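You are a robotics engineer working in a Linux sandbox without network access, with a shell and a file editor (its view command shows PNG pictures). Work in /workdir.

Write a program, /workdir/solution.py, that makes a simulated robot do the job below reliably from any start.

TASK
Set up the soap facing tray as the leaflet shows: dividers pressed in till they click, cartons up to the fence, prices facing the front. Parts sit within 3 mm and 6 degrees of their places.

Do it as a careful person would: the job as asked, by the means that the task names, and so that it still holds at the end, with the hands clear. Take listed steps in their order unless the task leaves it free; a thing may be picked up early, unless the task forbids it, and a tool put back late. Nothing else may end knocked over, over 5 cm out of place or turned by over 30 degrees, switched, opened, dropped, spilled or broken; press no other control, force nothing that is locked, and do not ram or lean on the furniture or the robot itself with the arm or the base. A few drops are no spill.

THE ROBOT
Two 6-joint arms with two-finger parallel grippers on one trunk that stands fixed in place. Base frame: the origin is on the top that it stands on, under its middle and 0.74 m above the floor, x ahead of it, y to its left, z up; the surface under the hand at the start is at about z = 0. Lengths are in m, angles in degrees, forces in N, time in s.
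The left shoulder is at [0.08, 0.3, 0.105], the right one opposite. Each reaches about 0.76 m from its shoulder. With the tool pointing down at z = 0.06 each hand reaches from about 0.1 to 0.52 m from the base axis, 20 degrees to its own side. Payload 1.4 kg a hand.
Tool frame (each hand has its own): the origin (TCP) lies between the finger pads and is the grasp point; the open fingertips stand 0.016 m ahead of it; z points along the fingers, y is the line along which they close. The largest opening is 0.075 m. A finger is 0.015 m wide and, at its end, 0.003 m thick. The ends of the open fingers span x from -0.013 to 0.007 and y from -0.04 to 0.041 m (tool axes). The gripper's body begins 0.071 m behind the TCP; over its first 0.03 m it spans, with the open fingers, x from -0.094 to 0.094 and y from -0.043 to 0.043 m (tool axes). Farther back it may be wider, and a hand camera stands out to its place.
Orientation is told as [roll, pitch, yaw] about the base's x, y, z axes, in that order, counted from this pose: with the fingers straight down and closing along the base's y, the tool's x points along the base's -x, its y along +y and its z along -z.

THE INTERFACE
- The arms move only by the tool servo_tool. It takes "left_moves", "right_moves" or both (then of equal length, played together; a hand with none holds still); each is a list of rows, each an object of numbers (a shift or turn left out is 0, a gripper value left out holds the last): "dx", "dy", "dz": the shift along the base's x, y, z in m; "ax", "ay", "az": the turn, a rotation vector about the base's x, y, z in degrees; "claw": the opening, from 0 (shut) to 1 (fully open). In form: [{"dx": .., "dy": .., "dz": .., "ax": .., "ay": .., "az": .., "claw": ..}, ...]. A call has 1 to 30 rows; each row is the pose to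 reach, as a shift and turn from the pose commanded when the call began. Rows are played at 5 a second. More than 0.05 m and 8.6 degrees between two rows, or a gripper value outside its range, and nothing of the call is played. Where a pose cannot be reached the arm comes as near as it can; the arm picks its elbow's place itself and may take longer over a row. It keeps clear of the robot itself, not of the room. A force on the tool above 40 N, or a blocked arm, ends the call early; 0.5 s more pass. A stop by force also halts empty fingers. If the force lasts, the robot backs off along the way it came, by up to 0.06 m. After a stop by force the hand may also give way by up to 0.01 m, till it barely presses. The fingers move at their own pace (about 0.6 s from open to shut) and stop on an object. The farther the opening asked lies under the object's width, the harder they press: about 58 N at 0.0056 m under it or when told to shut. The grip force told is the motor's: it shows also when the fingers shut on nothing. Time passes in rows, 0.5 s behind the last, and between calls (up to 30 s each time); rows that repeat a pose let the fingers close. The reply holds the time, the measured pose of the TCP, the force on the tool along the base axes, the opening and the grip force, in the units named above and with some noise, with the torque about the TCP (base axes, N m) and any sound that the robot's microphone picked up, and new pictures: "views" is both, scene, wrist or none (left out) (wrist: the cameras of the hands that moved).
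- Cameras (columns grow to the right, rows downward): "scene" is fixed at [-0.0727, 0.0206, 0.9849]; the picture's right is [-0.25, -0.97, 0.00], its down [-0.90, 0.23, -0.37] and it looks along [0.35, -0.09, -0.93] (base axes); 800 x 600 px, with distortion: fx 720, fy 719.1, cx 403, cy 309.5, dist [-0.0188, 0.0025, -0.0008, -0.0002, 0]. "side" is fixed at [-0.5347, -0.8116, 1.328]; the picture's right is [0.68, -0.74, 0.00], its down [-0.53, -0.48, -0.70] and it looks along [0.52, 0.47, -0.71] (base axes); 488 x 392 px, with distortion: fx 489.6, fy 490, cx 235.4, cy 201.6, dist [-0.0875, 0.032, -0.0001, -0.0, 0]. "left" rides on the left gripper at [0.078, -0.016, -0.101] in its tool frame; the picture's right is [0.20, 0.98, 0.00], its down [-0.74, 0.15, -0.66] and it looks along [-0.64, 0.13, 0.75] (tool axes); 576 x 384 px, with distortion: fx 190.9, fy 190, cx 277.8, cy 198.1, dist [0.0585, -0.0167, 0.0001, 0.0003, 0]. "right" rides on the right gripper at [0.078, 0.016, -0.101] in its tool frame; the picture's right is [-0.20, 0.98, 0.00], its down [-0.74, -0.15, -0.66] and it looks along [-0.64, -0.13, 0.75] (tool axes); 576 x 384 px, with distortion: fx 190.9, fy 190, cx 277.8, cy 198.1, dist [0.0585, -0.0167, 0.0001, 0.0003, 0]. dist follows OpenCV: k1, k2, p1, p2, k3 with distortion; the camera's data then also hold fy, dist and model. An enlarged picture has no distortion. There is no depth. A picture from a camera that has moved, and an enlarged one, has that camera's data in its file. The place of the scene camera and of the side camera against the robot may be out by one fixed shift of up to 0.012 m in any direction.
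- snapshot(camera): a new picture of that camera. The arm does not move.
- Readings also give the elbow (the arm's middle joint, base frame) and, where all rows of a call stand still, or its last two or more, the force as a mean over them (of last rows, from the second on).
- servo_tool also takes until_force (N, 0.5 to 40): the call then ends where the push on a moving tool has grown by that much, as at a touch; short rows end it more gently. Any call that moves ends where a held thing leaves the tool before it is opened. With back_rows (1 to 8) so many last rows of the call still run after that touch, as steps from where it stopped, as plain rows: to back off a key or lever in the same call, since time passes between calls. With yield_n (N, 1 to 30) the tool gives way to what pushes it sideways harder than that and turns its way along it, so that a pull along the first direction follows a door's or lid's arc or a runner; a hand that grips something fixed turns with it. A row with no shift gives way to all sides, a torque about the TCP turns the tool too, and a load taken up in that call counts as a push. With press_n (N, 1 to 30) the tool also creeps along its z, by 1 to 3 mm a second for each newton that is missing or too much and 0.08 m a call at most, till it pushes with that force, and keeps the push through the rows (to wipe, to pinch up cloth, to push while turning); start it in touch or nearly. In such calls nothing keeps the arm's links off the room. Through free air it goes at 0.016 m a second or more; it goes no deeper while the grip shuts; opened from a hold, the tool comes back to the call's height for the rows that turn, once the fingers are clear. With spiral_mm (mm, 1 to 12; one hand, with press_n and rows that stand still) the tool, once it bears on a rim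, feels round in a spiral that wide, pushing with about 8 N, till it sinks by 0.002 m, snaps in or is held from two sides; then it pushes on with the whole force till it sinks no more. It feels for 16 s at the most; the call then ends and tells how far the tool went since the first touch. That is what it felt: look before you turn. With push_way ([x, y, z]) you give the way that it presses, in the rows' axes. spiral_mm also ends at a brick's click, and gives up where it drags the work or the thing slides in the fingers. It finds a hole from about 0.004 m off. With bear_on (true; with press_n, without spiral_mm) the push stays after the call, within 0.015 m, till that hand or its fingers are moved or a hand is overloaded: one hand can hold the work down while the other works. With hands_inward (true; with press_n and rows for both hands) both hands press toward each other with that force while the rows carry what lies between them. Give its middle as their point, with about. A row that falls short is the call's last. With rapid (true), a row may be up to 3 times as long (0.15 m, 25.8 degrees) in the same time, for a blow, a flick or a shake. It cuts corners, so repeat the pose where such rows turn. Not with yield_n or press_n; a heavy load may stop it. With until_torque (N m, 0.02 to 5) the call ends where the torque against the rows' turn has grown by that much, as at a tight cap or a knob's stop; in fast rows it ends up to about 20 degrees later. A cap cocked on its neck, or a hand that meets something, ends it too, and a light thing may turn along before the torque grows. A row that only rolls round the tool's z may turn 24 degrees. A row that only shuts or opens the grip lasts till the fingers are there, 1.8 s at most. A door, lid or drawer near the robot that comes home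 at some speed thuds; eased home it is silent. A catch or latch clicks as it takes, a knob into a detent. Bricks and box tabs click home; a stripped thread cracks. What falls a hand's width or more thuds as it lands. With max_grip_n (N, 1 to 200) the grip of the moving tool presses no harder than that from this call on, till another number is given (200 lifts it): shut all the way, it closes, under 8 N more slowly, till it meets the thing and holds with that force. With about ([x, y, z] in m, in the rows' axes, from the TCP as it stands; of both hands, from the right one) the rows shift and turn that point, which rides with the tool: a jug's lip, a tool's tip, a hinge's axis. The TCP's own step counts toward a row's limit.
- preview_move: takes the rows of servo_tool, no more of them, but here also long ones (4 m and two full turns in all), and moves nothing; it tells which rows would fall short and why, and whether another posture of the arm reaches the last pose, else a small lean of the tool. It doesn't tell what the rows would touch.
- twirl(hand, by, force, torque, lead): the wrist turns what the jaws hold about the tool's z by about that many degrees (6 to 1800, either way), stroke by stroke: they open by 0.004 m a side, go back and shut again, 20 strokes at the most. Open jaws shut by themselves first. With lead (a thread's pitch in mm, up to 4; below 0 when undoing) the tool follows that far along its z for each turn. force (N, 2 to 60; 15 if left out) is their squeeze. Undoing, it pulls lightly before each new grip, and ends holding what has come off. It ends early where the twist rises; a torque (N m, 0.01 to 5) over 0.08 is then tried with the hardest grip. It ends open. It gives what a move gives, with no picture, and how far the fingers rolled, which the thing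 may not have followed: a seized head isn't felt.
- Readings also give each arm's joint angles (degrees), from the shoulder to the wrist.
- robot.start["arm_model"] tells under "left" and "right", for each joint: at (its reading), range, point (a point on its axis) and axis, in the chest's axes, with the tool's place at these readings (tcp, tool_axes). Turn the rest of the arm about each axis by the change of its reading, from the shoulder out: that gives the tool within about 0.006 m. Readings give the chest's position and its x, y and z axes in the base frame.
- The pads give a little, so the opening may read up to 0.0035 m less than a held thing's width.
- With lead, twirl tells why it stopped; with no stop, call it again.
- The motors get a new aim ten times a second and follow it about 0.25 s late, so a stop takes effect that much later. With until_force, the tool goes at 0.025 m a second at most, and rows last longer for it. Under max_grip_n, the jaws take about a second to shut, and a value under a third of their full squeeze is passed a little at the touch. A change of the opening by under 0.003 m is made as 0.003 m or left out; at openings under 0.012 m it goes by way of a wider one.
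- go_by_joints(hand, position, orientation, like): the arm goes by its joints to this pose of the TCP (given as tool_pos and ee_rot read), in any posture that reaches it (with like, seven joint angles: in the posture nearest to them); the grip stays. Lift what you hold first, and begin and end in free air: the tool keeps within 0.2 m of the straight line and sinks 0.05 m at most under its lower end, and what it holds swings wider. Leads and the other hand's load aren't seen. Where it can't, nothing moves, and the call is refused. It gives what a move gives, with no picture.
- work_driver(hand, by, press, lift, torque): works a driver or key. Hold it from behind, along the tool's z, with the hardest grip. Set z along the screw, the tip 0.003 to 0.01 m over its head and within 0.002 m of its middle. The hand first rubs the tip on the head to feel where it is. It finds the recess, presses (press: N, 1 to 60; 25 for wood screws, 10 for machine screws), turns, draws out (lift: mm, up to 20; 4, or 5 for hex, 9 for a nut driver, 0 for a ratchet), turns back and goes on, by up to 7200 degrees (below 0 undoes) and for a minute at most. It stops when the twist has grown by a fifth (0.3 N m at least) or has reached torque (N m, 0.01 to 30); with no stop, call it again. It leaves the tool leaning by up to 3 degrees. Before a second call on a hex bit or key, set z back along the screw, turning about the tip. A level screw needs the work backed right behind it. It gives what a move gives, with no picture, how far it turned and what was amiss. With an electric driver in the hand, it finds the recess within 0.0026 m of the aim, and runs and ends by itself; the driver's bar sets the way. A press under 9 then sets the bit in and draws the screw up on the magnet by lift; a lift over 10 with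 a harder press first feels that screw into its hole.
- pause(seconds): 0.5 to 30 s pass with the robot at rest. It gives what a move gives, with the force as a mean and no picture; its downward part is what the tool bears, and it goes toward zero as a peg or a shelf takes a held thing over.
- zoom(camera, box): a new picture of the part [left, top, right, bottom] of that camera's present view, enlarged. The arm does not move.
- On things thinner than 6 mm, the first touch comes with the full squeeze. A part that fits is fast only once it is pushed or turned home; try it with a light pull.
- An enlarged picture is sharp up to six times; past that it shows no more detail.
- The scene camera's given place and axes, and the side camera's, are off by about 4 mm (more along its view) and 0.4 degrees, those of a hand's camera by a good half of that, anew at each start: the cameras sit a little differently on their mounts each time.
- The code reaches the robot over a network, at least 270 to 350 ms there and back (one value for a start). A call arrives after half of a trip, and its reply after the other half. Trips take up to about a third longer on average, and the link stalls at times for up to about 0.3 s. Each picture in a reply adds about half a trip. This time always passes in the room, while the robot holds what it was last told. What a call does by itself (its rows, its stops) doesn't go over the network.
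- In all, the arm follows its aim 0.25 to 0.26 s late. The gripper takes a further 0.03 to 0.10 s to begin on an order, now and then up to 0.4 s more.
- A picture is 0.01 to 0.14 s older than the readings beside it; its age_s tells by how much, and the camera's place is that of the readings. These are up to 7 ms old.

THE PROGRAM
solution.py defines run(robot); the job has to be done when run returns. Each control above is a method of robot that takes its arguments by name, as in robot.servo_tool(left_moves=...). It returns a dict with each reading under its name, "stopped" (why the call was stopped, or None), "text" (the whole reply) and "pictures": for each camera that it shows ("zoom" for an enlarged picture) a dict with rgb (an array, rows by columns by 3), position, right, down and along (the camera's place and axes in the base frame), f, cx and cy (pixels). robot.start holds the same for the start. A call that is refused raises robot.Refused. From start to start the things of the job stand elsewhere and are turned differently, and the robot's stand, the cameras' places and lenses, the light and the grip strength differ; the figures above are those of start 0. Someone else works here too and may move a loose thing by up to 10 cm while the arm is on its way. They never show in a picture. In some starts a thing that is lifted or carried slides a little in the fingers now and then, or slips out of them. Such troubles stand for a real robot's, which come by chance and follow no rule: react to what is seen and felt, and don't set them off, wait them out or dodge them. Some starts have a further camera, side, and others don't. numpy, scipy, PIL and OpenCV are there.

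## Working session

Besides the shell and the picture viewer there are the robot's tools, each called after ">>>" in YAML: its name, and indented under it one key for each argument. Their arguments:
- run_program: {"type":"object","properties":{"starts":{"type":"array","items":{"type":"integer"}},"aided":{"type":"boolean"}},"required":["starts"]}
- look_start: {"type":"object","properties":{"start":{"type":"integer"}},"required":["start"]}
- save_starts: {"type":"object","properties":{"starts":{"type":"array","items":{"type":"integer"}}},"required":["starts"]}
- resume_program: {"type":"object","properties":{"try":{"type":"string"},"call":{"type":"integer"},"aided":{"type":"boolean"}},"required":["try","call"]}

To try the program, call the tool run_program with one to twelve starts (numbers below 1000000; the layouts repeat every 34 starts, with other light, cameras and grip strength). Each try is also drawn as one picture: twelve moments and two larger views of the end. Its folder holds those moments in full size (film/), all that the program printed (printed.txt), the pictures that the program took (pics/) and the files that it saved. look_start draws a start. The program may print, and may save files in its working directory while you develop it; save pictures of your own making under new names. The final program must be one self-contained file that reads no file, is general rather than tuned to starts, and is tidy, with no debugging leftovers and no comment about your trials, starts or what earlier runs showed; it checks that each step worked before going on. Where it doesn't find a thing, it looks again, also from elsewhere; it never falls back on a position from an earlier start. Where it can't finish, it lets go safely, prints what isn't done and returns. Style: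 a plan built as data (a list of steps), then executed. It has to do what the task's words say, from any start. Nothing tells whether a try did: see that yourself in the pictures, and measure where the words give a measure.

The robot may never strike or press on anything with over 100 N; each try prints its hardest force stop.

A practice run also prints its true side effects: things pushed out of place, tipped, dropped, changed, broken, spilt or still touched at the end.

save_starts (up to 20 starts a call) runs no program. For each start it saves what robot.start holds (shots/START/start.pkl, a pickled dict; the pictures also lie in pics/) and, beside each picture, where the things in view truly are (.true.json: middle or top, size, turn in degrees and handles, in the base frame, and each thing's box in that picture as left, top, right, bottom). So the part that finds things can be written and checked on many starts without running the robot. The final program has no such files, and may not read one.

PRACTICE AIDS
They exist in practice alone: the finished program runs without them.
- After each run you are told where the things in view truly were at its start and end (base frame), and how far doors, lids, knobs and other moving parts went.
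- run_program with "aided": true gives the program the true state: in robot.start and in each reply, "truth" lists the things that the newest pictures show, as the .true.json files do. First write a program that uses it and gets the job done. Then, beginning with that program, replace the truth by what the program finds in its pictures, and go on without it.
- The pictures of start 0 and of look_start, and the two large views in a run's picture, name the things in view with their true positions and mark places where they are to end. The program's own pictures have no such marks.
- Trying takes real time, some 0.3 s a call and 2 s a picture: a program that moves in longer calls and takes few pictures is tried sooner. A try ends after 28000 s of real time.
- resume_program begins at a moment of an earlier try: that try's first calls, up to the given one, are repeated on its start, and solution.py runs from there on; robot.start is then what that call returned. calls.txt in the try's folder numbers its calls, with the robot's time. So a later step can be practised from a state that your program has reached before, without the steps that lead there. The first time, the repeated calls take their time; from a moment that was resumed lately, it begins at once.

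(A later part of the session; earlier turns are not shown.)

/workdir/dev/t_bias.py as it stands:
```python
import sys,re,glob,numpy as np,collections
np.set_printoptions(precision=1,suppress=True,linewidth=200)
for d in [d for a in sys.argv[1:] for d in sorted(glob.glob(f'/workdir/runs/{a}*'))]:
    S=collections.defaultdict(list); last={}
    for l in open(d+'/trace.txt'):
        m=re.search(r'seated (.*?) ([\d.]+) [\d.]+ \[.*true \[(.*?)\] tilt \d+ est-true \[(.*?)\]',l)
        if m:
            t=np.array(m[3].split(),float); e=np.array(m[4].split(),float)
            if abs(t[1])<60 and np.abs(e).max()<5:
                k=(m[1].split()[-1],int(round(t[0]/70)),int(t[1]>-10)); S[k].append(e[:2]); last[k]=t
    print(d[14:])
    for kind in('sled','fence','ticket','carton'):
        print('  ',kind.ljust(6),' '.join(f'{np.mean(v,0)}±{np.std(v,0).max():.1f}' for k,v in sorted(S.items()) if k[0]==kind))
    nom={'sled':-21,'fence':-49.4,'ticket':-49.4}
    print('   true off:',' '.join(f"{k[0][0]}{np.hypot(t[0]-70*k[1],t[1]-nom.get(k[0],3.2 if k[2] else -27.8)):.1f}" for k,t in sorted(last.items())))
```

```bash
cd /workdir; export OMP_NUM_THREADS=1; python dev/t_bias.py 030 2>&1 | cut -c1-260 | tail -40; cat dev/sum.sh
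```

```text
   fence  [-0.6 -0. ]±0.2
   ticket [-0.8 -0.5]±0.2 [-1.  -0.6]±0.4 [-0.6 -1.3]±0.2
   carton [-0.7  0.2]±0.2 [-0.1  0.8]±0.1 [-0.2 -0.7]±0.6 [-0.1  0.2]±0.4 [-0.6 -0.7]±0.1 [-0.9 -0.6]±0.0
   true off: c1.0 c0.8 c1.1 c2.1 c0.3 c1.0 f0.8 s0.5 s0.6 s0.2 t0.5 t0.8 t1.9
030_start60
   sled   [-0.2  0.2]±0.2 [-0.7  0.5]±0.1 [0.3 0.4]±0.1
   fence  [-0.9  1. ]±0.2
   ticket [-0.3  0.5]±0.3 [-0.8  0. ]±0.4 [-0.5  0.2]±0.3
   carton [-0.   0.5]±0.3 [-0.5  1.3]±0.2 [-0.2  0.7]±0.1 [-0.1  0.7]±0.0 [0.1 0.5]±0.2 [0.1 0.7]±0.0
   true off: c2.6 c1.2 c0.4 c0.3 c1.0 c0.5 f1.2 s0.6 s0.3 s0.6 t1.3 t0.8 t1.7
030_start62
   sled   [-0.1  0.7]±0.1 [-0.1  0.2]±0.1 [-0.4  0.5]±0.1
   fence  [0.6 0.3]±0.2
   ticket [-0.5 -0.2]±0.3 [-0.5  0.4]±0.3 [0.2 0.7]±0.2
   carton [-0.2  0.3]±0.2 [-0.1  0.5]±0.0 [-0.8  0.2]±0.2 [-1.1  1. ]±0.1 [-0.8  0.4]±0.1 [-0.6  1.5]±0.0
   true off: c1.0 c0.0 c0.9 c0.8 c0.4 c1.4 f0.9 s0.2 s1.0 s1.2 t1.8 t1.0 t1.4
030_start63
   sled   [-0.7  0.8]±0.2 [-1.1  0.4]±0.1 [-0.5  0.5]±0.1
   fence  [-0.2  0.9]±0.2
   ticket [-0.5  0.4]±0.2 [-0.4  0.2]±0.4 [-0.2  0.1]±0.4
   carton [-0.6  0.8]±0.2 [-0.6  1.2]±0.1 [-1.1  0.3]±0.3 [-1.1  0.6]±0.4 [-0.6  0.5]±0.2 [-0.8  0.8]±0.0
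   true off: c1.1 c1.3 c0.4 c0.9 c2.0 c0.7 f0.8 s2.0 s0.4 s1.6 t1.3 t0.8 t1.4
030_start65
   sled   [0.7 0.3]±0.1 [-0.   0.5]±0.1 [0.  0.9]±0.1
   fence  [0.6 0.5]±0.3
   ticket [0.7 0. ]±0.2 [0.6 0.3]±0.2 [ 1. -0.]±0.1
   carton [0.8 0.2]±0.4 [0.5 0.9]±0.3 [0.2 0. ]±0.2 [0.6 0.5]±0.0 [0.6 0.9]±0.0 [0.6 1.2]±0.0
   true off: c1.7 c1.1 c0.9 c1.5 c1.7 c1.3 f0.5 s1.1 s1.2 s1.2 t0.9 t0.9 t0.4
030_start66
   sled   [-0.6  0.4]±0.1 [ 0.1 -0.2]±0.2 [0.1 0.1]±0.2
   fence  [0.6 0.3]±0.5
   ticket [0.2 0.4]±0.3 [-0.4  0.2]±0.3 [-0.2 -0.4]±0.2
   carton [-0.1  0.4]±0.3 [0.5 0.9]±0.3 [-0.6 -0.2]±0.2 [-0.1  0.6]±0.1 [-0.3 -0.2]±0.2 [-0.2 -0.1]±0.4
   true off: c1.7 c0.2 c0.4 c1.2 c0.8 c1.0 f0.6 s0.8 s1.1 s0.8 t1.2 t1.2 t1.0
030_start67
   sled   [-0.4 -0.6]±0.1 [-0.3 -0.3]±0.5 [0.3 0.2]±0.4
   fence  
   ticket 
   carton 
   true off: s0.0 s0.1 s2.2
#!/bin/bash
# short account of runs: dev/sum.sh 015
cd /workdir/runs
for d in $1*; do echo "## $d  $(tail -1 $d/trace.txt | cut -d']' -f1)] steps $(grep -c ===== $d/trace.txt) drops $(grep -c dropped $d/trace.txt) press $(grep -c press $d/trace.txt) rests $(grep -c rests $d/trace.txt) $(grep ===== $d/trace.txt | tail -1 | awk '{print $NF}')s"
grep -E 'TROUBLE|SLID|FAILED|STOP|FORGET|inspect|in place|thud' $d/trace.txt | cut -c1-${2:-150} | head -${3:-14}; grep -E 'Not done|Giving|Error' $d/printed.txt | head -3; done
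```

```bash
cd /workdir && cat src/l_skill.py
```

```text
# ---------------------------------------------------------------- handling parts

# For each kind: the grip (N); the heights over its seat (m) at which it meets its guides and at which it is surely
# between them; how closely it is aimed (m); and along which of its own axes its seat does not hold it.
Handling = namedtuple("Handling", "grip entry inside aim loose")
HANDLING = {"divider": Handling(200, 0.0141, 0.0092, 0.0005, (0, 0, 0)), "fence": Handling(200, 0.017, 0.0125, 0.0006, (0, 0, 0)),
            "ticket": Handling(40, 0.0153, 0.0108, 0.0005, (1, 0, 0)), "sled": Handling(200, 0.004, 0.0025, 0.0003, (0, 1, 0)),
            "carton": Handling(22, 0.0, 0.003, 0.0007, (1, 1, 0))}
# Where to aim on one try after another, in steps of twice the aim's tolerance.
SEARCH = [(0, 0), (0, 0), (1, 1), (-1, -1), (1, -1), (-1, 1), (2, 0), (-2, 0), (0, 2), (0, -2)]
# A carton comes down in the middle of the room that its lane has: how far behind its place, and how high over it (m).
LANE_DESCENT = [(0.01, 0.062), (0.007, 0.034), (0.006, 0.008)]
PINCH = np.array([[x, y, z] for x, z in ((0, 14), (-12, -10), (12, -10)) for y in (-15, 15)]) * MM


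def box_corners(shape):
    return np.array([[x, y, z] for x in (shape.lo[0], shape.hi[0]) for y in (shape.lo[1], shape.hi[1]) for z in (shape.lo[2], shape.hi[2])])


def resting_doubt(part, by):
    """The covariance of a part's shifts and turns where it rests. A plate in a slot can also lean."""
    if part.astray:
        return np.diag(np.square(ASTRAY_DOUBT * by / (4 * MM)))
    cover = np.diag(np.square([by, by, 0.3 * MM, 0.2 * DEG, 0.2 * DEG, by / 0.045]))
    if part.kind in ("divider", "fence"):
        length = part.pose[:3, np.argmax(part.shape.hi)]
        cover[3:, 3:] += np.outer(length, length) * (1.5 * DEG) ** 2
    return cover


def levelled(pose, seat, loose=(1, 1, 0)):
    """The pose as level as a seat, and off it only along the seat's loose axes."""
    d = gap(UPRIGHT, inv(seat) @ pose)
    return seat @ moved(UPRIGHT, np.r_[d[:3] * loose, 0, 0, d[5] * loose[0] * loose[1]])


def strays(part, seat):
    """How far a part is off its seat in the ways that the seat leaves to it. A degree counts as half a millimetre."""
    d = gap(UPRIGHT, inv(seat) @ levelled(part.pose, seat, HANDLING[part.kind].loose))
    return max(norm(d[:3]), abs(d[5]) / DEG * 0.5 * MM)


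def off_guides(kind, pose, seat):
    """How far a part seems to be off its seat, on the level, in the ways that the seat holds it."""
    return norm((inv(seat) @ pose)[:2, 3] * np.subtract(1, HANDLING[kind].loose[:2]))


class Hands(Rig):
    """Takes parts, hands them over and puts them in. Grasps stay in `tried` unless they have worked."""

    def __init__(self, robot):
        super().__init__(robot)
        self.tried = []

    def close_on(self, leg):
        arm, part = leg.arm, leg.part
        arm.leg, arm.failures = leg, 0
        arm.set_fingers(0.0, max_grip_n=HANDLING[part.kind].grip)
        trace('closed', arm.opening, leg.width)  #DBG
        if not leg.width - 0.0035 < arm.opening < leg.width + 0.003:
            self.world.suspects.add(part)
            raise Trouble(f"the {arm.side} fingers did not close on the {part.name}")
        off = gap(np.eye(4), inv(part.pose @ leg.tool) @ arm.pose)
        arm.load, arm.unsure, part.astray = part, part.astray or self.other(arm).unsure and self.other(arm).load is part, False
        arm.grip = arm.first_grip = inv(leg.tool @ moved(np.eye(4), off * (1, 0, 1, 0, 1, 0)))

    def let_go(self, arm, pose):
        """Opens the fingers and draws them off the part, which comes to rest at this pose."""
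        arm.load.pose, arm.load = pose, None
        arm.set_fingers(opened(arm.leg.width, Planner.RELEASE), max_grip_n=200)
        arm.line(moved(arm.pose, Z * (arm.leg.depth + 0.014)), free=False)

    def leave(self, arm, pose):
        """Lets go of a part that is to be taken again, and looks where it has come to rest."""
        part = arm.load
        arm.relax()
        self.let_go(arm, moved(pose, gap(pose, arm.pose @ arm.grip) * (1, 1, 0, 0, 0, 1)))
        self.must_see(arm, part, resting_doubt(part, 1.2 * MM))

    def make_out(self, arm, part):
        """Looks at a part from high above. One that has gone astray is first made out anew."""
        thought = part.pose
        if part.astray and not self.look(arm, part, resting_doubt(part, 1.3 * part.doubt), zoom=3):
            self.world.forget(part)
            self.search_below(arm)
            raise Trouble(f"the {part.name} does not lie as it seemed to")
        if part.astray:
            lies_flat = Relief([t for t in self.world.things if t is not part]).settle(part, arm.pose[:3, 3])
            part.astray, part.doubt = not lies_flat or part.lead < 0.15, 2 * MM
        self.confirm(arm, part, thought)

    def confirm(self, arm, part, thought):
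        """Looks at a part that is to be taken. One that lies otherwise than was thought needs a new plan."""
        self.must_see(arm, part, resting_doubt(part, 1.25 * part.doubt))
        trace('made out', part.astray, round(part.lead, 2), np.round(gap(thought, part.pose) * 1000, 1)) if part.lead > 0.02 else 0  #DBG
        if norm(gap(thought, part.pose)[3:]) > 12 * DEG:
            raise Trouble(f"the {part.name} lies another way than it seemed to")

    def take(self, leg):
        """Grasps a part where it rests, and lifts it unless it is only to be shifted."""
        arm, part = leg.arm, leg.part
        hover = max(leg.rise_in, leg.depth + 0.01)
        self.tried.append((arm, part.kind, part.pose @ leg.tool))
        self.park(self.other(arm))
        self.come_over(arm, moved(part.pose @ leg.tool, Z * hover), opened(leg.width, leg.gap))
        self.make_out(arm, part)
        self.come_down(arm, moved(part.pose @ leg.tool, Z * hover))
        self.confirm(arm, part, part.pose)
        tool = part.pose @ leg.tool
        arm.line(moved(tool, Z * (leg.depth + 0.004)))
        arm.trim(moved(tool, Z * (leg.depth + 0.004)), PINCH, np.tile((1, 1, 0.3), (len(PINCH), 1)), 0.0012)
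        arm.line(tool, free=False)
        arm.trim(tool, PINCH, np.ones_like(PINCH), 0.0015, most=3, free=False)
        trace('at grasp', np.round(gap(arm.pose, tool) * 1000, 1))  #DBG
        if norm(gap(arm.pose, tool)[:3]) > 0.0045:
            raise Trouble(f"something keeps the {arm.side} fingers from the {part.name}")
        if leg.depth < 0.005:
            arm.drop(0.003)
        self.close_on(leg)
        if not leg.in_place:
            arm.line(moved(arm.pose, Z * leg.rise_in), free=False)
        self.tried.pop()

    def hand_over(self, giving, taking):
        """Passes the part from one hand to the other in the air."""
        giver, taker, part = giving.arm, taking.arm, giving.part
        self.travel(giver, giver.joints(giving.to @ inv(giver.grip))[0])
        self.must_see(giver)
        self.tried.append((taker, part.kind, taking.to @ taking.tool))
        self.travel(taker, taker.joints(part.pose @ taking.tool @ shift(0, 0, -0.05))[0], opened(taking.width, 0.007))
        for back in (taking.depth + 0.008, 0):
            self.look_across(taker, giver)
            taker.line(part.pose @ taking.tool @ shift(0, 0, -back))
            taker.trim(part.pose @ taking.tool @ shift(0, 0, -back), PINCH, np.ones_like(PINCH), 0.001)
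        self.close_on(taking)
        giver.load = None
        giver.set_fingers(opened(giving.width, 0.006), max_grip_n=200)
        giver.line(giver.pose @ shift(0, 0, -0.05))
        self.must_see(taker)
        self.tried.pop()

    def look_across(self, taker, giver):
        """Lets one hand's camera find the part that the other holds."""
        self.bodies()
        part, cover = giver.load, giver.offset.expect(giver.q)
        giver.load = None
        try:
            self.must_see(taker, part, cover + np.diag(self.GRIP_DOUBT ** 2))
            giver.offset.learn(part.pose @ inv(giver.grip), cover / 2)
            giver.grip = inv(giver.pose) @ part.pose
        finally:
            giver.load = part

    def square(self, arm, tool, enough):
        """Trims the hand towards a pose, with most care for the tilt of its load. Tells whether that took much of a move."""
        middle, began = apply(tool, arm.grip[:3, 3]), arm.q
        keys = apply(inv(tool), middle + 0.06 * np.array([X, -X, Y, -Y]))
        arm.trim(tool, keys, np.tile((0.6, 0.6, 1), (4, 1)), enough, 4)
        return norm(arm.q - began) > 0.6 * DEG

    def aim(self, arm, pose, enough):
        """Trims the hand until a drop will bring the lower corners of its load to their places at this pose."""
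        corners = box_corners(arm.load.shape)
        corners = corners[corners @ pose[2, :3] < 0]
        keys = np.vstack([corners, corners.mean(0), corners.mean(0) + 0.04 * pose[2, :3]])
        weights = np.array([(1, 1, 0)] * 4 + [(0, 0, 3), (0.25, 0.25, 0)])
        return arm.trim(pose @ inv(arm.grip), apply(arm.grip, keys), weights, enough, 8, drop=True)

    def height(self, arm, seat):
        """How high the load is over a seat."""
        return (arm.pose @ arm.grip)[2, 3] - seat[2, 3]

    def enter(self, arm, seat, holder):
        """Gets the load between its guides. Where it lands on their rim, it is lifted and aimed anew."""
        rule = HANDLING[arm.load.kind]
        for _ in SEARCH:
            aside = np.multiply(SEARCH[arm.failures % len(SEARCH)], 2 * rule.aim)
            mark = moved(seat @ shift(*aside, 0), Z * max(rule.entry - 0.001, 0))
            for enough in (0.0012, 0.002):
                self.must_see(arm, holder)
                if arm.load.kind == "fence":
                    self.sight_along(arm, holder)
                if not self.square(arm, arm.over(mark @ inv(arm.grip), 0.007), enough):
                    break
            left = self.aim(arm, mark, rule.aim)
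            arm.drop(self.height(arm, seat) - min(rule.inside, rule.entry) + 0.0035)
            trace('dropped', arm.failures, round(left * 1000, 2), np.round(gap(seat, arm.pose @ arm.grip) * 1000, 1), arm.force)  #DBG
            if self.height(arm, seat) > rule.entry + 0.007:
                break
            if self.height(arm, seat) > rule.inside:
                arm.push(7 if rule.entry > 0.01 else 3)
                if rule.entry > 0.01 and self.height(arm, seat) < rule.inside - 0.002:
                    return
                arm.relax()
                trace('pushed', np.round(gap(seat, arm.pose @ arm.grip) * 1000, 1), arm.force)  #DBG
            if self.height(arm, seat) < rule.inside:
                return
            arm.failures += 1
            arm.drop(self.height(arm, mark) - 0.007)
        raise Trouble(f"the {arm.load.name} does not go between its guides")

    def stand_in_lane(self, arm, seat):
        """Sets a carton on its place. It would tip rather than slide, so one that is off is lifted and set down anew."""
        for _ in range(2):
            if self.height(arm, seat) < 0.004:
                arm.drop(self.height(arm, seat) - 0.007)
            self.enter(arm, seat, self.tray)
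            if strays(Thing(arm.load.name, arm.pose @ arm.grip), seat) < 1.4 * MM:
                return

    def lower(self, arm, seat):
        """Takes the load down between deep guides until it rests."""
        if self.height(arm, seat) > 0.005:
            arm.line(arm.over(seat @ inv(arm.grip), 0.003), free=False)
        if any(HANDLING[arm.load.kind].loose):
            self.aim(arm, seat, 0.0008)
        arm.drop(self.height(arm, seat) + 0.0035)
        trace('down', np.round(gap(seat, arm.pose @ arm.grip) * 1000, 1), arm.force)  #DBG
        if self.height(arm, seat) > 0.006 or off_guides(arm.load.kind, arm.pose @ arm.grip, seat) > 0.004:
            arm.failures, arm.unsure = arm.failures + 1, True
            raise Trouble(f"the {arm.load.name} sticks in its guides")

    def slide(self, arm, seat):
        """Shifts the load to its place, in the ways that its seat leaves to it."""
        part, pose = arm.load, arm.pose @ arm.grip
        goal = moved(pose, np.r_[gap(levelled(pose, seat, HANDLING[part.kind].loose), seat)[:3], gap(pose, seat)[3:] * (part.kind == "carton")])
        corners = box_corners(part.shape)
        corners = corners[corners @ seat[2, :3] < 0]
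        if strays(Thing(part.name, pose), seat) > 0.9 * MM:
            arm.trim(goal @ inv(arm.grip), apply(arm.grip, corners), np.tile((1, 1, 0.45), (4, 1)), 0.0008, 5, free=False)
        trace('slid', np.round(gap(UPRIGHT, inv(seat) @ pose) * 1000, 1), np.round(gap(UPRIGHT, inv(seat) @ arm.pose @ arm.grip) * 1000, 1))  #DBG

    def press(self, arm):
        """Pushes the load down harder and harder until it clicks, each time with less of the torque that was felt."""
        rest, lever, torque = arm.aim, arm.pose[:3, :3] @ arm.grip[:3, 3], np.zeros(3)
        for force in (16, 19, 21, 23, 25, 27):
            if not self.clicked:
                arm.push(force, torque - cross(lever, Z * force), rest)
                felt = (arm.torque - cross(lever, arm.force)) * (1, 1, 0)
                trace('press', force, np.round(torque, 2), arm.force, np.round(felt, 2), np.round(arm.pose[:3, 3] * 1000, 1))  #DBG
                torque = np.clip(torque + 0.7 * felt, -0.8, 0.8)

    def bring_over(self, leg):
        """Carries the load to just above its guides; gives its seat."""
        arm, holder, local = leg.arm, leg.holder, inv(leg.holder.pose) @ leg.to
        way = LANE_DESCENT if leg.part.kind == "carton" else [(0, HANDLING[leg.part.kind].entry + 0.007)]

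        def tool(behind, height):
            return holder.pose @ shift(0, behind, height) @ local @ inv(arm.grip)

        high = way[0][0], leg.rise_out + 0.004
        self.park(self.other(arm))
        self.come_over(arm, tool(*high))
        self.must_see(arm, holder, None if holder is self.tray else resting_doubt(holder, 1.5 * MM))
        self.come_down(arm, tool(*high))
        if len(way) > 1:
            self.square(arm, tool(*high), 0.0015)
        for spot in [spot for spot in way[:-1] if spot[1] < high[1]] + way[-1:]:
            arm.line(tool(*spot), 0.006)
            miss = gap(tool(*spot) @ arm.grip, arm.pose @ arm.grip)
            trace('descent', spot, np.round(miss * 1000, 1), arm.force)  #DBG
            if miss[2] > 0.006 or norm(miss[:2]) > 0.008:
                raise Trouble(f"something is in the way of the {leg.part.name}")
        return holder.pose @ local

    def put_in(self, leg):
        """Brings the load down into its seat and lets go. A divider is pressed in if that is its last place."""
        arm, part, rule = leg.arm, leg.part, HANDLING[leg.part.kind]
        self.tried.append((arm, part.kind, leg.to @ leg.tool))
        seat = leg.to if leg.in_place else self.bring_over(leg)
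        self.clicked = False
        if part.kind == "carton":
            self.stand_in_lane(arm, seat)
        elif not leg.in_place:
            self.enter(arm, seat, leg.holder)
            if rule.entry > 0.01:
                self.lower(arm, seat)
        if not leg.is_last:
            self.leave(arm, seat)
        else:
            if part.kind == "divider":
                self.press(arm)
                self.world.fast += [inv(self.tray.pose) @ seat] * self.clicked
            arm.relax()
            if any(rule.loose):
                self.slide(arm, seat)
            self.let_go(arm, levelled(arm.pose @ arm.grip, seat, rule.loose))
            trace('RESULT', part.name, self.clicked, np.round(gap(UPRIGHT, inv(seat) @ part.pose) * 1000, 1))  #DBG
            if part.kind == "divider" and not self.clicked:
                raise Trouble("the divider has not clicked")
        self.tried.pop()

    def put_down(self, leg):
        """Sets the load down on a free spot of the table."""
        arm, hover = leg.arm, moved(leg.to, Z * leg.rise_out)
        self.tried.append((arm, leg.part.kind, leg.to @ leg.tool))
        self.come_over(arm, hover @ inv(arm.grip))
        self.look(arm)
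        self.come_down(arm, hover @ inv(arm.grip))
        self.look(arm)
        arm.line(arm.over(leg.to @ inv(arm.grip), 0.005))
        arm.drop(self.height(arm, leg.to) + 0.004)
        self.leave(arm, leg.to)
        self.tried.pop()

    def go(self, legs):
        """Moves a part along a route."""
        if not legs[0].arm.load:
            self.take(legs[0])
        if len(legs) > 1:
            self.hand_over(*legs)
        (self.put_in if legs[-1].holder else self.put_down)(legs[-1])

    def withdraw(self):
        """From wherever they are, and with what they still hold, takes both hands out of the way."""
        for arm in sorted(self.arms, key=lambda arm: arm.load is not None):
            if not arm.in_step:
                arm.relax()
            if arm.has_lost:
                print(f"The {arm.load.name} has slipped out of the {arm.side} hand.")
                self.world.forget(arm.load)
                arm.load = None
            if arm.shut and not arm.load:
                arm.set_fingers(opened(max(arm.opening, arm.leg.width), 0.005), max_grip_n=200)
            if not arm.parked:
                self.back_off(arm)
                self.park(arm)
```

```bash
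cd /workdir && grep -nE "=====|press|TROUBLE|HEARD|RESULT|down|dropped|pushed" runs/030_start57/trace.txt | cut -c1-190 | head -110
```

```text
40:[32] ===== ('divider', (105, 3.4, 33)) 1 103
65:[55] dropped 0 0.29 [-0.3 -0.3 10.7 11.1 19.8 -0.6] [-0.7  1.6  0.9]
66:[57] down [-0.9 -0.7 -0.  23.2 30.2 -3.2] [-2.6  3.1 -0.4]
67:[58] press 16 [0. 0. 0.] [-3.   1.4 14.6] [ 0.02 -0.42 -0.  ] [358.6 -14.2  43.6]
68:[59] press 19 [ 0.02 -0.29  0.  ] [ 0.1 -2.1 20. ] [ 0.14 -0.1  -0.  ] [358.8 -14.5  42.9]
69:[60] press 21 [ 0.11 -0.37  0.  ] [-2.2  0.5 19.1] [ 0.05 -0.11 -0.  ] [358.6 -14.5  42.5]
70:[61] HEARD  snap
71:[61] press 23 [ 0.15 -0.44  0.  ] [-1.  -0.7 22. ] [-0.17 -0.14 -0.  ] [358.5 -14.4  41.1]
72:[65] RESULT divider True [0. 0. 0. 0. 0. 0.]
73:[69] ===== ('divider', (35, 3.4, 33)) 1 187
94:[88] dropped 0 0.37 [ 0.4 -0.5 11.4 16.  11.5 -1.8] [-2.4  1.9  0.1]
95:[90] down [-0.9 -0.6  0.  26.4 34.2 -2.5] [-3.3  3.3  0.6]
96:[91] press 16 [0. 0. 0.] [-0.3  0.6 17.7] [ 0.02 -0.38 -0.  ] [357.8  54.8  44.8]
97:[92] press 19 [ 0.02 -0.26  0.  ] [-0.7 -0.2 18.6] [ 0.04 -0.33 -0.  ] [358.1  55.1  44.3]
98:[93] press 21 [ 0.05 -0.5   0.  ] [-2.5  0.7 20.4] [ 0.03 -0.24 -0.  ] [358.3  55.2  43.9]
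99:[94] press 23 [ 0.07 -0.66  0.  ] [-3.5  0.9 22. ] [ 0.01 -0.16 -0.  ] [358.4  55.4  43.6]
100:[95] press 25 [ 0.07 -0.77  0.  ] [-2.5 -1.  24. ] [ 0.07 -0.1  -0.  ] [358.3  55.4  42.6]
101:[96] press 27 [ 0.12 -0.8   0.  ] [-4.   0.2 24.3] [ 0.06 -0.1  -0.  ] [357.8  55.5  42. ]
102:[97] HEARD  snap
103:[100] RESULT divider True [0. 0. 0. 0. 0. 0.]
106:[105] ===== ('divider', (35, 3.4, 33)) 2 292
115:[115] press 16 [0. 0. 0.] [ 6.3 -4.  15.3] [ 0.46  0.68 -0.  ] [356.2  55.3  45.3]
116:[116] press 19 [0.32 0.48 0.  ] [ 3.3 -2.4 16.4] [ 0.22  0.24 -0.  ] [354.3  57.   44.4]
117:[117] press 21 [0.48 0.64 0.  ] [ 1.7 -2.1 16.9] [ 0.09  0.06 -0.  ] [354.2  56.9  43.7]
118:[118] press 23 [0.54 0.69 0.  ] [ 3.1 -2.  17.5] [ 0.18  0.16 -0.  ] [352.8  58.1  42.1]
119:[119] press 25 [0.67 0.8  0.  ] [ 3.1 -3.3 20.5] [ 0.2   0.13 -0.  ] [352.5  58.4  41.7]
120:[120] press 27 [0.8 0.8 0. ] [ 4.9 -3.9 24.1] [ 0.24  0.27 -0.  ] [352.5  58.5  41.3]
121:[124] RESULT divider False [0. 0. 0. 0. 0. 0.]
122:[124] TROUBLE the divider has not clicked
125:[129] ===== ('divider', (35, 3.4, 33)) 3 344
134:[139] press 16 [0. 0. 0.] [ 4.2  4.9 14.6] [-0.74  0.78  0.  ] [352.3  54.7  43.7]
135:[140] press 19 [-0.52  0.55  0.  ] [ 3.3  3.  14.8] [-0.7   0.45  0.  ] [351.4  53.7  42.5]
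136:[141] press 21 [-0.8  0.8  0. ] [ 2.   3.7 17. ] [-0.36 -0.04  0.  ] [349.8  52.5  40.2]
137:[142] press 23 [-0.8   0.77  0.  ] [ 3.6  4.1 19.9] [-0.37  0.13  0.  ] [349.1  53.1  39.7]
138:[143] press 25 [-0.8  0.8  0. ] [ 1.2  2.2 20.9] [-0.31  0.11  0.  ] [349.   52.9  39.2]
139:[144] press 27 [-0.8  0.8  0. ] [ 0.5  2.1 21.3] [-0.24 -0.08  0.  ] [348.9  52.6  38.5]
140:[148] RESULT divider False [0. 0. 0. 0. 0. 0.]
141:[148] TROUBLE the divider has not clicked
144:[153] ===== ('divider', (35, 3.4, 33)) 4 390
152:[162] press 16 [0. 0. 0.] [-0.1 -0.2 16.6] [ 0.2   0.14 -0.  ] [326.6  55.7  42.3]
153:[163] press 19 [0.14 0.1  0.  ] [-0.8  1.4 18.4] [-0.01 -0.07  0.  ] [324.3  55.5  40.8]
154:[164] press 21 [0.13 0.04 0.  ] [-0.9 -0.2 20.1] [0.04 0.11 0.  ] [324.1  56.9  39.6]
155:[165] press 23 [0.16 0.12 0.  ] [ 1.1 -0.9 20.9] [0.15 0.29 0.  ] [323.5  57.3  36.8]
156:[166] press 25 [0.26 0.33 0.  ] [ 1.7 -2.2 22.8] [0.27 0.4  0.  ] [322.9  56.9  35.5]
157:[167] press 27 [0.45 0.61 0.  ] [ 1.2 -4.1 24.2] [0.3  0.25 0.  ] [322.2  57.   34.9]
158:[171] RESULT divider False [0. 0. 0. 0. 0. 0.]
159:[171] TROUBLE the divider has not clicked
162:[176] ===== ('divider', (35, 3.4, 33)) 5 426
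170:[185] press 16 [0. 0. 0.] [ 3.2  6.1 15. ] [-0.74  0.64 -0.  ] [329.6  55.3  44.7]
171:[186] press 19 [-0.52  0.45  0.  ] [ 2.9  5.7 17.3] [-0.58  0.05 -0.  ] [327.9  54.2  42.9]
172:[187] press 21 [-0.8   0.48  0.  ] [-0.2  2.1 16.9] [-0.41 -0.    0.  ] [327.9  54.   42.5]
173:[188] press 23 [-0.8   0.48  0.  ] [-0.9  1.2 20.1] [-0.43  0.13  0.  ] [327.1  53.2  41.4]
174:[189] press 25 [-0.8   0.57  0.  ] [ 1.4  5.3 21.4] [-0.6  0.2 -0. ] [326.7  53.5  41.1]
175:[190] press 27 [-0.8   0.71  0.  ] [ 1.3  2.8 23.4] [-0.46  0.22  0.  ] [325.8  53.7  40.5]
176:[194] RESULT divider False [0. 0. 0. 0. 0. 0.]
177:[194] TROUBLE the divider has not clicked
180:[199] ===== ('divider', (35, 3.4, 33)) 6 462
188:[208] press 16 [0. 0. 0.] [ 0.6  0.  15.3] [-0.02  0.17 -0.  ] [381.3  55.5  43.3]
189:[209] press 19 [-0.02  0.12  0.  ] [ 0.3  0.4 19.1] [0.13 0.18 0.  ] [381.2  55.6  42.8]
190:[210] press 21 [0.07 0.25 0.  ] [ 0.1  0.8 20.4] [ 0.03 -0.28  0.  ] [381.4  55.6  42.4]
191:[211] press 23 [0.09 0.05 0.  ] [-1.7  0.8 22.6] [-0.01 -0.13  0.  ] [381.5  55.6  42.1]
192:[212] press 25 [ 0.09 -0.04  0.  ] [ 0.3  0.  25.3] [-0.09 -0.17  0.  ] [381.6  55.6  41.6]
193:[213] press 27 [ 0.03 -0.16  0.  ] [-1.9  0.1 24.9] [-0.13 -0.35  0.  ] [381.8  56.   41.1]
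194:[217] RESULT divider False [0. 0. 0. 0. 0. 0.]
195:[217] TROUBLE the divider has not clicked
198:[222] ===== ('divider', (35, 3.4, 33)) 7 496
206:[231] press 16 [0. 0. 0.] [-0.7  0.9 17.8] [ 0.17  0.18 -0.  ] [375.2  55.5  41.9]
207:[232] press 19 [0.12 0.13 0.  ] [ 0.5 -0.6 19.3] [ 0.17  0.15 -0.  ] [373.8  56.5  39.8]
208:[233] press 21 [0.23 0.23 0.  ] [-1.2  0.8 19.9] [-0.04 -0.44 -0.  ] [372.9  57.1  38.1]
209:[234] press 23 [ 0.21 -0.08  0.  ] [-0.3  0.3 21. ] [-0.04 -0.01 -0.  ] [373.   57.5  36.3]
210:[235] press 25 [ 0.17 -0.08  0.  ] [-1.  -1.4 20.9] [ 0.01 -0.23 -0.  ] [372.6  57.5  34.6]
211:[236] press 27 [ 0.18 -0.24  0.  ] [ 0.7 -2.5 24. ] [ 0.05 -0.01 -0.  ] [372.5  57.5  34.1]
212:[240] RESULT divider False [0. 0. 0. 0. 0. 0.]
213:[240] TROUBLE the divider has not clicked
216:[245] ===== ('divider', (35, 3.4, 33)) 8 528
225:[255] press 16 [0. 0. 0.] [-0.4 -1.6 14.7] [-0.14  0.05  0.  ] [374.6  56.   41.4]
226:[256] press 19 [-0.1   0.04  0.  ] [ 2.4  3.  17.1] [-0.34  0.33  0.  ] [374.1  55.9  40.7]
227:[257] press 21 [-0.34  0.27  0.  ] [ 0.9 -1.7 17.9] [ 0.04 -0.21  0.  ] [373.4  55.5  38.6]
228:[258] press 23 [-0.31  0.13  0.  ] [ 0.5 -0.8 20. ] [ 0.03 -0.02  0.  ] [372.9  53.9  37.4]
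229:[259] press 25 [-0.29  0.12  0.  ] [ 2.3  2.4 21.7] [-0.17  0.11  0.  ] [372.9  53.9  36.9]
230:[260] press 27 [-0.4   0.19  0.  ] [ 2.9  3.5 23.4] [-0.12  0.06  0.  ] [372.8  53.8  34.6]
231:[264] RESULT divider False [0. 0. 0. 0. 0. 0.]
232:[264] TROUBLE the divider has not clicked
235:[269] ===== ('divider', (-35, 3.4, 33)) 1 562
256:[290] dropped 0 0.32 [-1.2 -0.3  5.8 20.4 30.8 -0.8] [-3.   1.8  0.1]
257:[292] down [-1.5 -0.4 -0.1  4.1  3.3 -1.6] [-0.5  0.7  2. ]
258:[293] HEARD  snap
259:[293] press 16 [0. 0. 0.] [-4.5  2.6 15.4] [-0.17 -0.59 -0.  ] [358.2 124.8  41.7]
260:[297] RESULT divider True [0. 0. 0. 0. 0. 0.]
263:[301] ===== ('divider', (-105, 3.4, 33)) 1 604
284:[320] dropped 0 0.49 [-0.8 -0.2  8.4  2.1  8.6 -3.9] [-1.7 -0.2  0. ]
285:[322] down [-0.8 -0.1  0.5  2.3  3.3 -0.6] [-2.5 -0.2  1.5]
286:[323] HEARD  snap
287:[323] press 16 [0. 0. 0.] [-3.3  2.3 15.2] [-0.11 -0.66 -0.  ] [359.4 195.7  44.5]
288:[327] RESULT divider True [0. 0. 0. 0. 0. 0.]
291:[331] ===== ('sled', (70, -21, 37)) 1 645
319:[356] dropped 0 0.28 [-0.5 -0.9  3.4 13.  -7.5 -1.6] [-0.3  0.6  1.6]
320:[359] pushed [-1.3 -0.5  0.4 18.2  1.1 -2. ] [ 5.2 -3.   2.5]
324:[363] RESULT sled False [ 0.  -0.6  0.   0.   0.   0. ]
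329:[368] ===== ('sled', (0, -21, 37)) 1 690
357:[394] dropped 0 0.18 [ 0.9 -0.4  1.8 17.5 23.5  0.8] [-1.5  1.1  0.5]
359:[397] RESULT sled False [0.  0.7 0.  0.  0.  0. ]
365:[402] ===== ('sled', (-70, -21, 37)) 1 732
395:[430] dropped 0 0.24 [-0.5 -0.6  1.7 10.7  7.   0.5] [-2.6  1.7 -0.2]
397:[433] RESULT sled False [ 0.  -0.5  0.   0.   0.   0. ]
404:[438] ===== ('fence', (0, -49.4, 27.5)) 1 779
423:[459] dropped 0 0.33 [ 0.7 -0.1 15.7  6.3 14.4  0.5] [-2.2  1.9  2.9]
424:[461] down [ 1.4  0.6  2.9 25.8 32.6  0.4] [-2.8  3.5  2.6]
425:[465] RESULT fence False [0. 0. 0. 0. 0. 0.]
432:[470] ===== ('pink ticket', (-70, -49.4, 40)) 1 818
```

```bash
cd /workdir && cat src/g_arm.py | sed -n 60,254p; cat src/m_job.py src/j_job0.py
```

```text
        return self.basis(q) @ self.cover @ self.basis(q).T

    def learn(self, T, cover):
        """Takes in the tool's pose as a picture showed it, with the covariance that was left."""
        H = self.basis(self.last)
        before = H @ self.cover @ H.T
        gain = self.cover @ H.T @ np.linalg.inv(before)
        for _ in range(2):
            self.state = self.state + gain @ gap(self.pose(self.last), T)
        self.cover = self.cover - gain @ (before - cover) @ gain.T


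class Arm:
    """Moves one arm. Its joints stick, so each is commanded ahead of its goal by a lead that is learnt on the way."""

    STIFFNESS = np.array([80, 80, 80, 10, 10, 10.0])
    SCATTER = np.array([0.1, 0.15, 0.22, 0.12, 0.1, 0.1]) * DEG
    CHOICES = np.array([[k >> j & 1 for j in range(6)] for k in range(64)], bool)
    FULL = 0.075

    def __init__(self, call, start, side):
        self.call, self.side, self.sign = call, side, 1 if side == "left" else -1
        self.chain = Chain(start, side)
        self.read(start)
        self.camera = Camera(call, side, start["pictures"][side], self.locate)
        self.mount = self.given_mount = inv(self.chain.pose(self.q)) @ self.camera.whole.given
        self.offset = Offset(self.chain, self.q)
        self.aim, self.in_step, self.parked = self.q, False, False
        self.ahead = np.array([0.3, 0.65, 1.0, 0.35, 0.35, 0.45]) * DEG
        self.behind = np.array([-0.3, -1.3, -0.6, -0.75, -0.35, -0.45]) * DEG
        self.load, self.leg, self.shut, self.unsure, self.failures, self.blanks = None, None, False, False, 0, 0
        self.grip = self.first_grip = np.eye(4)

    def read(self, reply):
        if f"{self.side}_tool_pos" in reply:
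            turned = Rotation.from_euler("xyz", reply[f"{self.side}_ee_rot"], degrees=True).as_matrix()
            self.q = self.chain.solve(frame(turned @ TOOL_DOWN, reply[f"{self.side}_tool_pos"]))
            self.opening, self.squeeze = reply[f"{self.side}_gripper_width"], reply[f"{self.side}_grip_force"]
            self.force, self.torque = (np.array(reply[f"{self.side}_{name}"]) for name in ("contact_force", "torque"))

    def locate(self, view):
        """The hand camera's true pose. A picture brings a fresh reading of the arm with it."""
        if view:
            self.q = self.chain.solve(view.given @ inv(self.given_mount))
        return self.pose @ self.mount

    @property
    def pose(self):
        return self.offset.pose(self.q)

    @property
    def has_lost(self):
        """Whether the load has left the fingers: they are slack then, or shut on nothing."""
        return bool(self.load) and (self.squeeze < 4 or self.opening < 0.35 * self.leg.width)

    def joints(self, T):
        q = self.offset.joints(T)
        return q, self.chain.margin(q)

    def body(self, q=None, opening=None):
        """The hand and the arm's links as things."""
        q = self.q if q is None else q
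        hand = hand_shape(self.sign, round((self.opening if opening is None else opening) / MM))
        return [Thing("hand", self.offset.pose(q), hand), Thing("arm", np.eye(4), arm_shape(self.chain, q))]

    def jump(self, q):
        """Goes to a posture by the robot's own way, after which the commanded pose is known exactly."""
        T = self.chain.pose(q)
        angles = Rotation.from_matrix(T[:3, :3] @ TOOL_DOWN).as_euler("xyz", degrees=True)
        like = np.zeros(7)
        like[self.chain.used] = q / DEG
        self.call("go_by_joints", hand=self.side, position=T[:3, 3].tolist(), orientation=angles.tolist(), like=like.tolist())
        self.aim, self.in_step, self.parked = q, True, False

    def play(self, aims, opening=None, **options):
        """Commands these postures, with further rows wherever one would be too long."""
        path = [self.aim]
        for q in np.clip(aims, self.chain.lo + 0.003, self.chain.hi - 0.003):
            d = gap(self.chain.pose(path[-1]), self.chain.pose(q))
            path += list(np.linspace(path[-1], q, 2 + int(max(norm(d[:3]) / 0.045, norm(d[3:]) / (7.6 * DEG))))[1:])
        for first in range(1, len(path), 30):
            origin, rows = self.chain.pose(self.aim), []
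            for T in self.chain.pose(np.array(path[first:first + 30])):
                d = gap(origin, T)
                rows.append(dict(zip(("dx", "dy", "dz", "ax", "ay", "az"), np.r_[d[:3], d[3:] / DEG].tolist())))
                if opening is not None:
                    rows[-1]["claw"] = float(np.clip(opening / self.FULL, 0, 1))
            self.shut = self.shut if opening is None else opening == 0
            reply = self.call("servo_tool", **{f"{self.side}_moves": rows}, **options)
            self.aim, self.parked = path[first:first + 30][-1], False
            if reply["stopped"] or "out of reach" in reply["text"]:
                self.aim, self.in_step = self.q, False
                raise Trouble(f"the {self.side} arm was stopped: {reply['stopped'] or 'the pose is out of its reach'}")

    def spaced(self, path, step):
        """Postures along a path, at most `step` apart at the tool and closer at both ends."""
        path = np.vstack([self.q, path])
        poses = self.chain.pose(path)
        steps = [gap(a, b) for a, b in zip(poses, poses[1:])]
        along = np.r_[0, np.cumsum([max(norm(d[:3]), 0.25 * norm(d[3:]), 1e-7) for d in steps])]
        count = int(along[-1] / step) + 1
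        pace = np.minimum(np.minimum(np.arange(count + 2) + 1, count + 2 - np.arange(count + 2)), 2) if count > 1 else np.ones(1)
        marks = along[-1] * np.cumsum(pace) / pace.sum()
        return np.array([np.interp(marks, along, joint) for joint in path.T]).T

    def lead(self, way):
        """The lead of each joint for going up or down; one that is to stay is held in the middle of its play."""
        return np.where(way > 0, self.ahead, np.where(way < 0, self.behind, (self.ahead + self.behind) / 2))

    def follow(self, path, step=0.03, free=True, opening=None):
        """Runs along a path of postures. In free air it also learns the leads."""
        began, stands, way, aims = self.q, self.q, np.zeros(6), []
        for q in self.spaced(path, step):
            due = np.abs(q - stands) > 0.04 * DEG
            way, stands = np.where(due, np.sign(q - stands), way), np.where(due, q, stands)
            aims.append(stands + self.lead(way))
        self.play(aims + aims[-1:], opening)
        if free and np.abs(stands - self.q).max() > 2.5 * DEG:
            self.in_step = False
        elif free:
            self.learn_leads(way, stands - self.q, norm(self.q - began))

    def learn_leads(self, way, short, distance):
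        """A joint that ended short of its goal needs more lead that way; after a long move, the other lead shifts too."""
        surprise, shared = 0.6 * np.clip(short, -DEG, DEG) * np.abs(way), 0.6 * min(1.0, distance / 0.3)
        self.ahead = self.ahead + surprise * np.where(way > 0, 1, shared)
        self.behind = np.minimum(self.behind + surprise * np.where(way > 0, shared, 1), self.ahead - 0.1 * DEG)

    def line(self, T, step=0.008, free=True, opening=None):
        """Takes the tool straight to a true pose."""
        here = self.pose
        d = gap(here, T)
        count = int(max(norm(d[:3]) / 0.01, norm(d[3:]) / (3 * DEG))) + 1
        path, margin = self.joints(np.array([moved(here, d * (k + 1) / count) for k in range(count)]))
        if margin.min() < -1.5 * DEG:
            raise Trouble(f"the {self.side} arm cannot keep a straight line there")
        self.follow(path, step, free, opening)

    def misses(self, T, keys, weights, drop=False):
        """How far points on the tool are from their places at pose T, and how each joint moves them.

        With `drop`, it is what will be left of that once the shoulder alone has done its best."""
        here, J = self.pose, self.chain.jacobian(self.q)
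        miss = ((apply(T, keys) - apply(here, keys)) * weights).ravel()
        A = ((J[:3].T + cross(J[3:].T, (keys @ here[:3, :3].T)[:, None])).swapaxes(1, 2) * weights[..., None]).reshape(-1, 6)
        rest = np.eye(len(miss)) - drop * np.outer(unit(A[:, 1]), unit(A[:, 1]))
        return rest @ miss, rest @ A

    def trim(self, T, keys, weights, enough, most=6, drop=False, free=True):
        """Short steps, each by as few joints as will do, until the points are near enough. Gives the miss that is left.

        Before a drop, only the joints that move finely are used. In touch, a joint that stays behind is sent farther."""
        lag = np.zeros(6)
        for count in range(most + 1):
            miss, A = self.misses(T, keys, weights, drop)
            plans = []
            for used in self.CHOICES[~self.CHOICES[:, 1:3].any(1)] if drop else self.CHOICES:
                B = A * used
                step = np.linalg.solve(B.T @ B + 3e-5 * np.eye(6), B.T @ miss)
                plans.append((norm(miss - B @ step) ** 2 + norm(B * self.SCATTER * (0.5 if drop else 1)) ** 2, len(plans), step))
            _, choice, step = min(plans)
            trace('   trim', drop, round(np.abs(miss).max() * 1000, 2), np.round(step / DEG, 2), np.round(self.q / DEG, 2))  #DBG
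            if not choice or np.abs(miss).max() < enough or count == most:
                return np.abs(miss).max()
            goal, lag = self.q + step, lag * (lag * step > 0)
            self.follow([goal + lag], 0.004, free)
            lag = np.clip(lag + 0.6 * (goal - self.q), -DEG, DEG) * (step != 0) * (not free)

    def dropped(self, q, height):
        """The posture with the tool lower by the shoulder alone, which is the way that strays least from what is foreseen."""
        return q - np.eye(6)[1] * height / self.chain.jacobian(q)[2, 1]

    def drop(self, height):
        self.follow([self.dropped(self.q, height)], 0.003, free=height < 0)

    def over(self, T, height):
        """The pose from which a drop by that height ends at pose T."""
        return self.offset.pose(self.dropped(self.joints(T)[0], -height))

    def push(self, force, torque=(0, 0, 0), rest=None):
        """Pushes straight down, with a torque about the tool's point, by commanding the joints on from where they rest."""
        goal = (self.aim if rest is None else rest) + self.chain.jacobian(self.q).T @ np.r_[-Z * force, torque] / self.STIFFNESS
        self.play([*np.linspace(self.aim, goal, 4)[1:], goal])

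    def relax(self):
        """Takes the push off every joint."""
        for _ in range(3):
            goal = self.q + self.lead(np.zeros(6))
            far = np.abs(goal - self.aim).max() > 1.5 * DEG
            self.play(np.linspace(self.aim, goal, 2 + 2 * far)[1:])
            if not far:
                break

    def set_fingers(self, opening, **options):
        self.play([self.aim] * 2, opening, **options)

# ---------------------------------------------------------------- the job

class Job(Hands):
    """Works through a plan. Whether a step is done is judged anew from what the cameras show after every move."""

    TRIES, REFITS, TOLERANCE = 16, 7, 3 * MM

    def __init__(self, robot):
        super().__init__(robot)
        self.steps, self.done, self.tries, self.refits = [], {}, Counter(), Counter()

    def seat(self, step):
        return self.tray.pose @ shift(*np.array(step[1]) * MM)

    def occupant(self, step):
        """The part that stands at the step's place, well or badly."""
        near = [t for t in self.world.named(step[0]) if norm(t.place[:2] - self.seat(step)[:2, 3]) < 0.015]
        return near[0] if near else None

    def misfit(self, step):
        """How far the step's part is off its place; infinite if it is not in its seat."""
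        part = self.occupant(step) if self.world.named("tray") else None
        if part is None or part.astray or any(arm.load is part for arm in self.arms):
            return np.inf
        if part.kind == "divider" and self.world.is_fast(part):
            return 0.0
        seats = [self.seat(step) @ T for T in [UPRIGHT] + ALIKE[part.kind]]
        off = min((strays(part, seat) for seat in seats if is_near(part.pose, seat)), default=np.inf)
        return max(off, 0.01) if part.kind == "divider" else off

    def is_done(self, step):
        """A part has to come well within its tolerance, less so with each refit. Once there, it may drift a little."""
        self.done[step] = self.misfit(step) < max(min(1.4 + 0.3 * self.refits[step], 2.5), 2.1 * self.done.get(step, False)) * MM
        return self.done[step]

    def check_seating(self, step):
        """A part that has just been put in, but does not show where its guides would hold it, must be sitting on them.

        A sled that has one edge on a guide leans."""
        part = self.occupant(step) if self.misfit(step) < np.inf and not self.done.get(step) else None
        if part is None or self.world.is_fast(part):
            return
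        level = part.pose
        if part.kind == "sled":
            lean = Freedom([part], level @ shift(0, 0, part.shape.lo[2]), (MM, MM, 0, 0, 6 * DEG, DEG))
            fit = Fit([self.scene.close_up(part.corners)], self.world.things + self.bodies(), [part], [lean], 8)
            trace('lean', round(fit.share(part), 2), np.round(lean.change * (1e3, 1e3, 1e3, 57, 57, 57), 1), round(off_guides(part.kind, part.pose, self.seat(step)) * 1000, 1))  #DBG
        if off_guides(part.kind, part.pose, self.seat(step)) > 2.6 * MM:
            trace('ON GUIDES', part.name, off_guides(part.kind, part.pose, self.seat(step)))  #DBG
            part.astray, part.doubt = True, 3 * MM
        else:
            part.pose = level

    def next_step(self):
        """The first step that is not done, leaving out those whose part is in its seat and cannot be bettered."""
        return next((step for step in self.steps if not self.is_done(step)
                     and (self.misfit(step) == np.inf or self.refits[step] < self.REFITS)), None)

    def blockers(self, step):
        """The parts of later steps that stand in this step's lane, where its part has to come down."""
        later = [other for other in self.steps[self.steps.index(step) + 1:] if other[0] == step[0] and other[1][0] == step[1][0]]
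        return [self.occupant(other) for other in later if self.misfit(other) < np.inf and self.misfit(step) == np.inf]

    def route(self, step):
        """The legs that bring the step nearer to being done. What has fallen on the tray goes first, then what blocks the lane."""
        self.look_for("tray")
        blockers = self.blockers(step)
        placed = [self.occupant(other) for other in self.steps if other != step and self.misfit(other) < 0.01 and self.occupant(other) not in blockers]
        self.look_for(step[0], 1 + sum(part.name == step[0] for part in placed))
        loose = [t for t in self.world.things if t.kind in HOLDS and t not in placed]
        wanted = blockers or [t for t in loose if t.name == step[0]]
        fallen = [t for t in self.world.seated() if t.astray and t in loose]
        parts = [arm.load for arm in self.arms if arm.load] or fallen + [t for t in wanted if self.occupant(step) in (None, t) and t not in fallen]
        planners = [Planner(self.arms, self.world.things, self.clutter, self.tried, part, self.seat(step), eager) for part in parts for eager in (False, True)]
        for planner in sorted(planners, key=lambda p: (p.part not in fallen, p.eager, p.eager or p.direct[0], norm(p.part.place - self.seat(step)[:3, 3]))):
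            price, legs = planner.route(loose) if planner.part in wanted else planner.put_away()
            if legs:
                trace('route', round(price, 1), legs[0].part.name, np.round(legs[0].part.place, 3), [(leg.arm.side, np.round(leg.tool[:3, 1:], 2).T.tolist()) for leg in legs], 'last' if legs[-1].is_last else np.round(legs[-1].to[:3, 3], 3), 'in place' * legs[0].in_place, 'EAGER' * planner.eager)  #DBG
                return legs
        self.world.suspects.update(parts)
        raise Trouble(f"no hand can bring the {step[0]} to its place")

    def regroup(self):
        """Clears the view and looks at the table."""
        for _ in range(3):
            try:
                self.withdraw()
                return self.survey()
            except Trouble as trouble:
                trace('TROUBLE', trouble)  #DBG
                print(f"While drawing back: {trouble}.")
        raise Trouble("the hands cannot get clear")

    def farthest_first(self, stage):
        """Of parts that are alike, the one with the longest way goes first: it has the choice, and empty slots to rest in."""
        parts = self.world.named(stage[0][0])
        if not parts or any(step[0] != stage[0][0] for step in stage):
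            return stage
        return sorted(stage, key=lambda step: -sum(norm(t.place - self.seat(step)[:3, 3]) for t in parts))

    def work_through(self, plan):
        self.regroup()
        for stage in plan:
            self.steps += self.farthest_first(stage)
            while step := self.next_step():
                self.tries[step] += 1
                self.refits[step] += self.misfit(step) < np.inf
                trace('=====', step, self.tries[step], round(_tm.time() - _T0))  #DBG
                save_state(self)  #DBG
                if self.tries[step] > self.TRIES:
                    raise Trouble(f"the {step[0]} cannot be brought to its place")
                try:
                    self.go(self.route(step))
                except Trouble as trouble:
                    trace('TROUBLE', trouble)  #DBG
                    print(f"At the {step[0]}: {trouble}.")
                self.regroup()
                self.check_seating(step)

    def finish(self):
        """Sets down whatever is still held, and takes the hands clear."""
        for _ in range(3):
            try:
                self.withdraw()
                for part in [arm.load for arm in self.arms if arm.load]:
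                    legs = Planner(self.arms, self.world.things, self.clutter, self.tried, part, part.pose).put_away()[1]
                    if legs:
                        self.go(legs)
                        self.withdraw()
                return
            except Trouble as trouble:
                print(f"While finishing: {trouble}.")


def run(robot):
    job = Job(robot)
    try:
        job.begin()
        job.work_through(PLAN)
    except Trouble as trouble:
        print(f"Giving up: {trouble}.")
    job.finish()
    for step in (step for stage in PLAN for step in stage if job.misfit(step) > Job.TOLERANCE):
        print(f"Not done: the {step[0]} at {step[1]} mm on the tray.")

# ---------------------------------------------------------------- the plan

# The leaflet's steps in their order. Each lists its parts, with the place of each one's middle on the tray (mm).
PLAN = [
    [("divider", (x, 3.4, 33)) for x in SOCKETS],
    [("sled", (x, -21, 37)) for x in LANES.values()],
    [("fence", (0, FENCE_Y, 27.5))],
    [(f"{paint} ticket", (x, FENCE_Y, 40)) for paint, x in LANES.items()],
    [(f"{paint} carton", (x, -27.6, 50)) for paint, x in LANES.items()],
    [(f"{paint} carton", (x, 3.8, 50)) for paint, x in LANES.items()]]
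```

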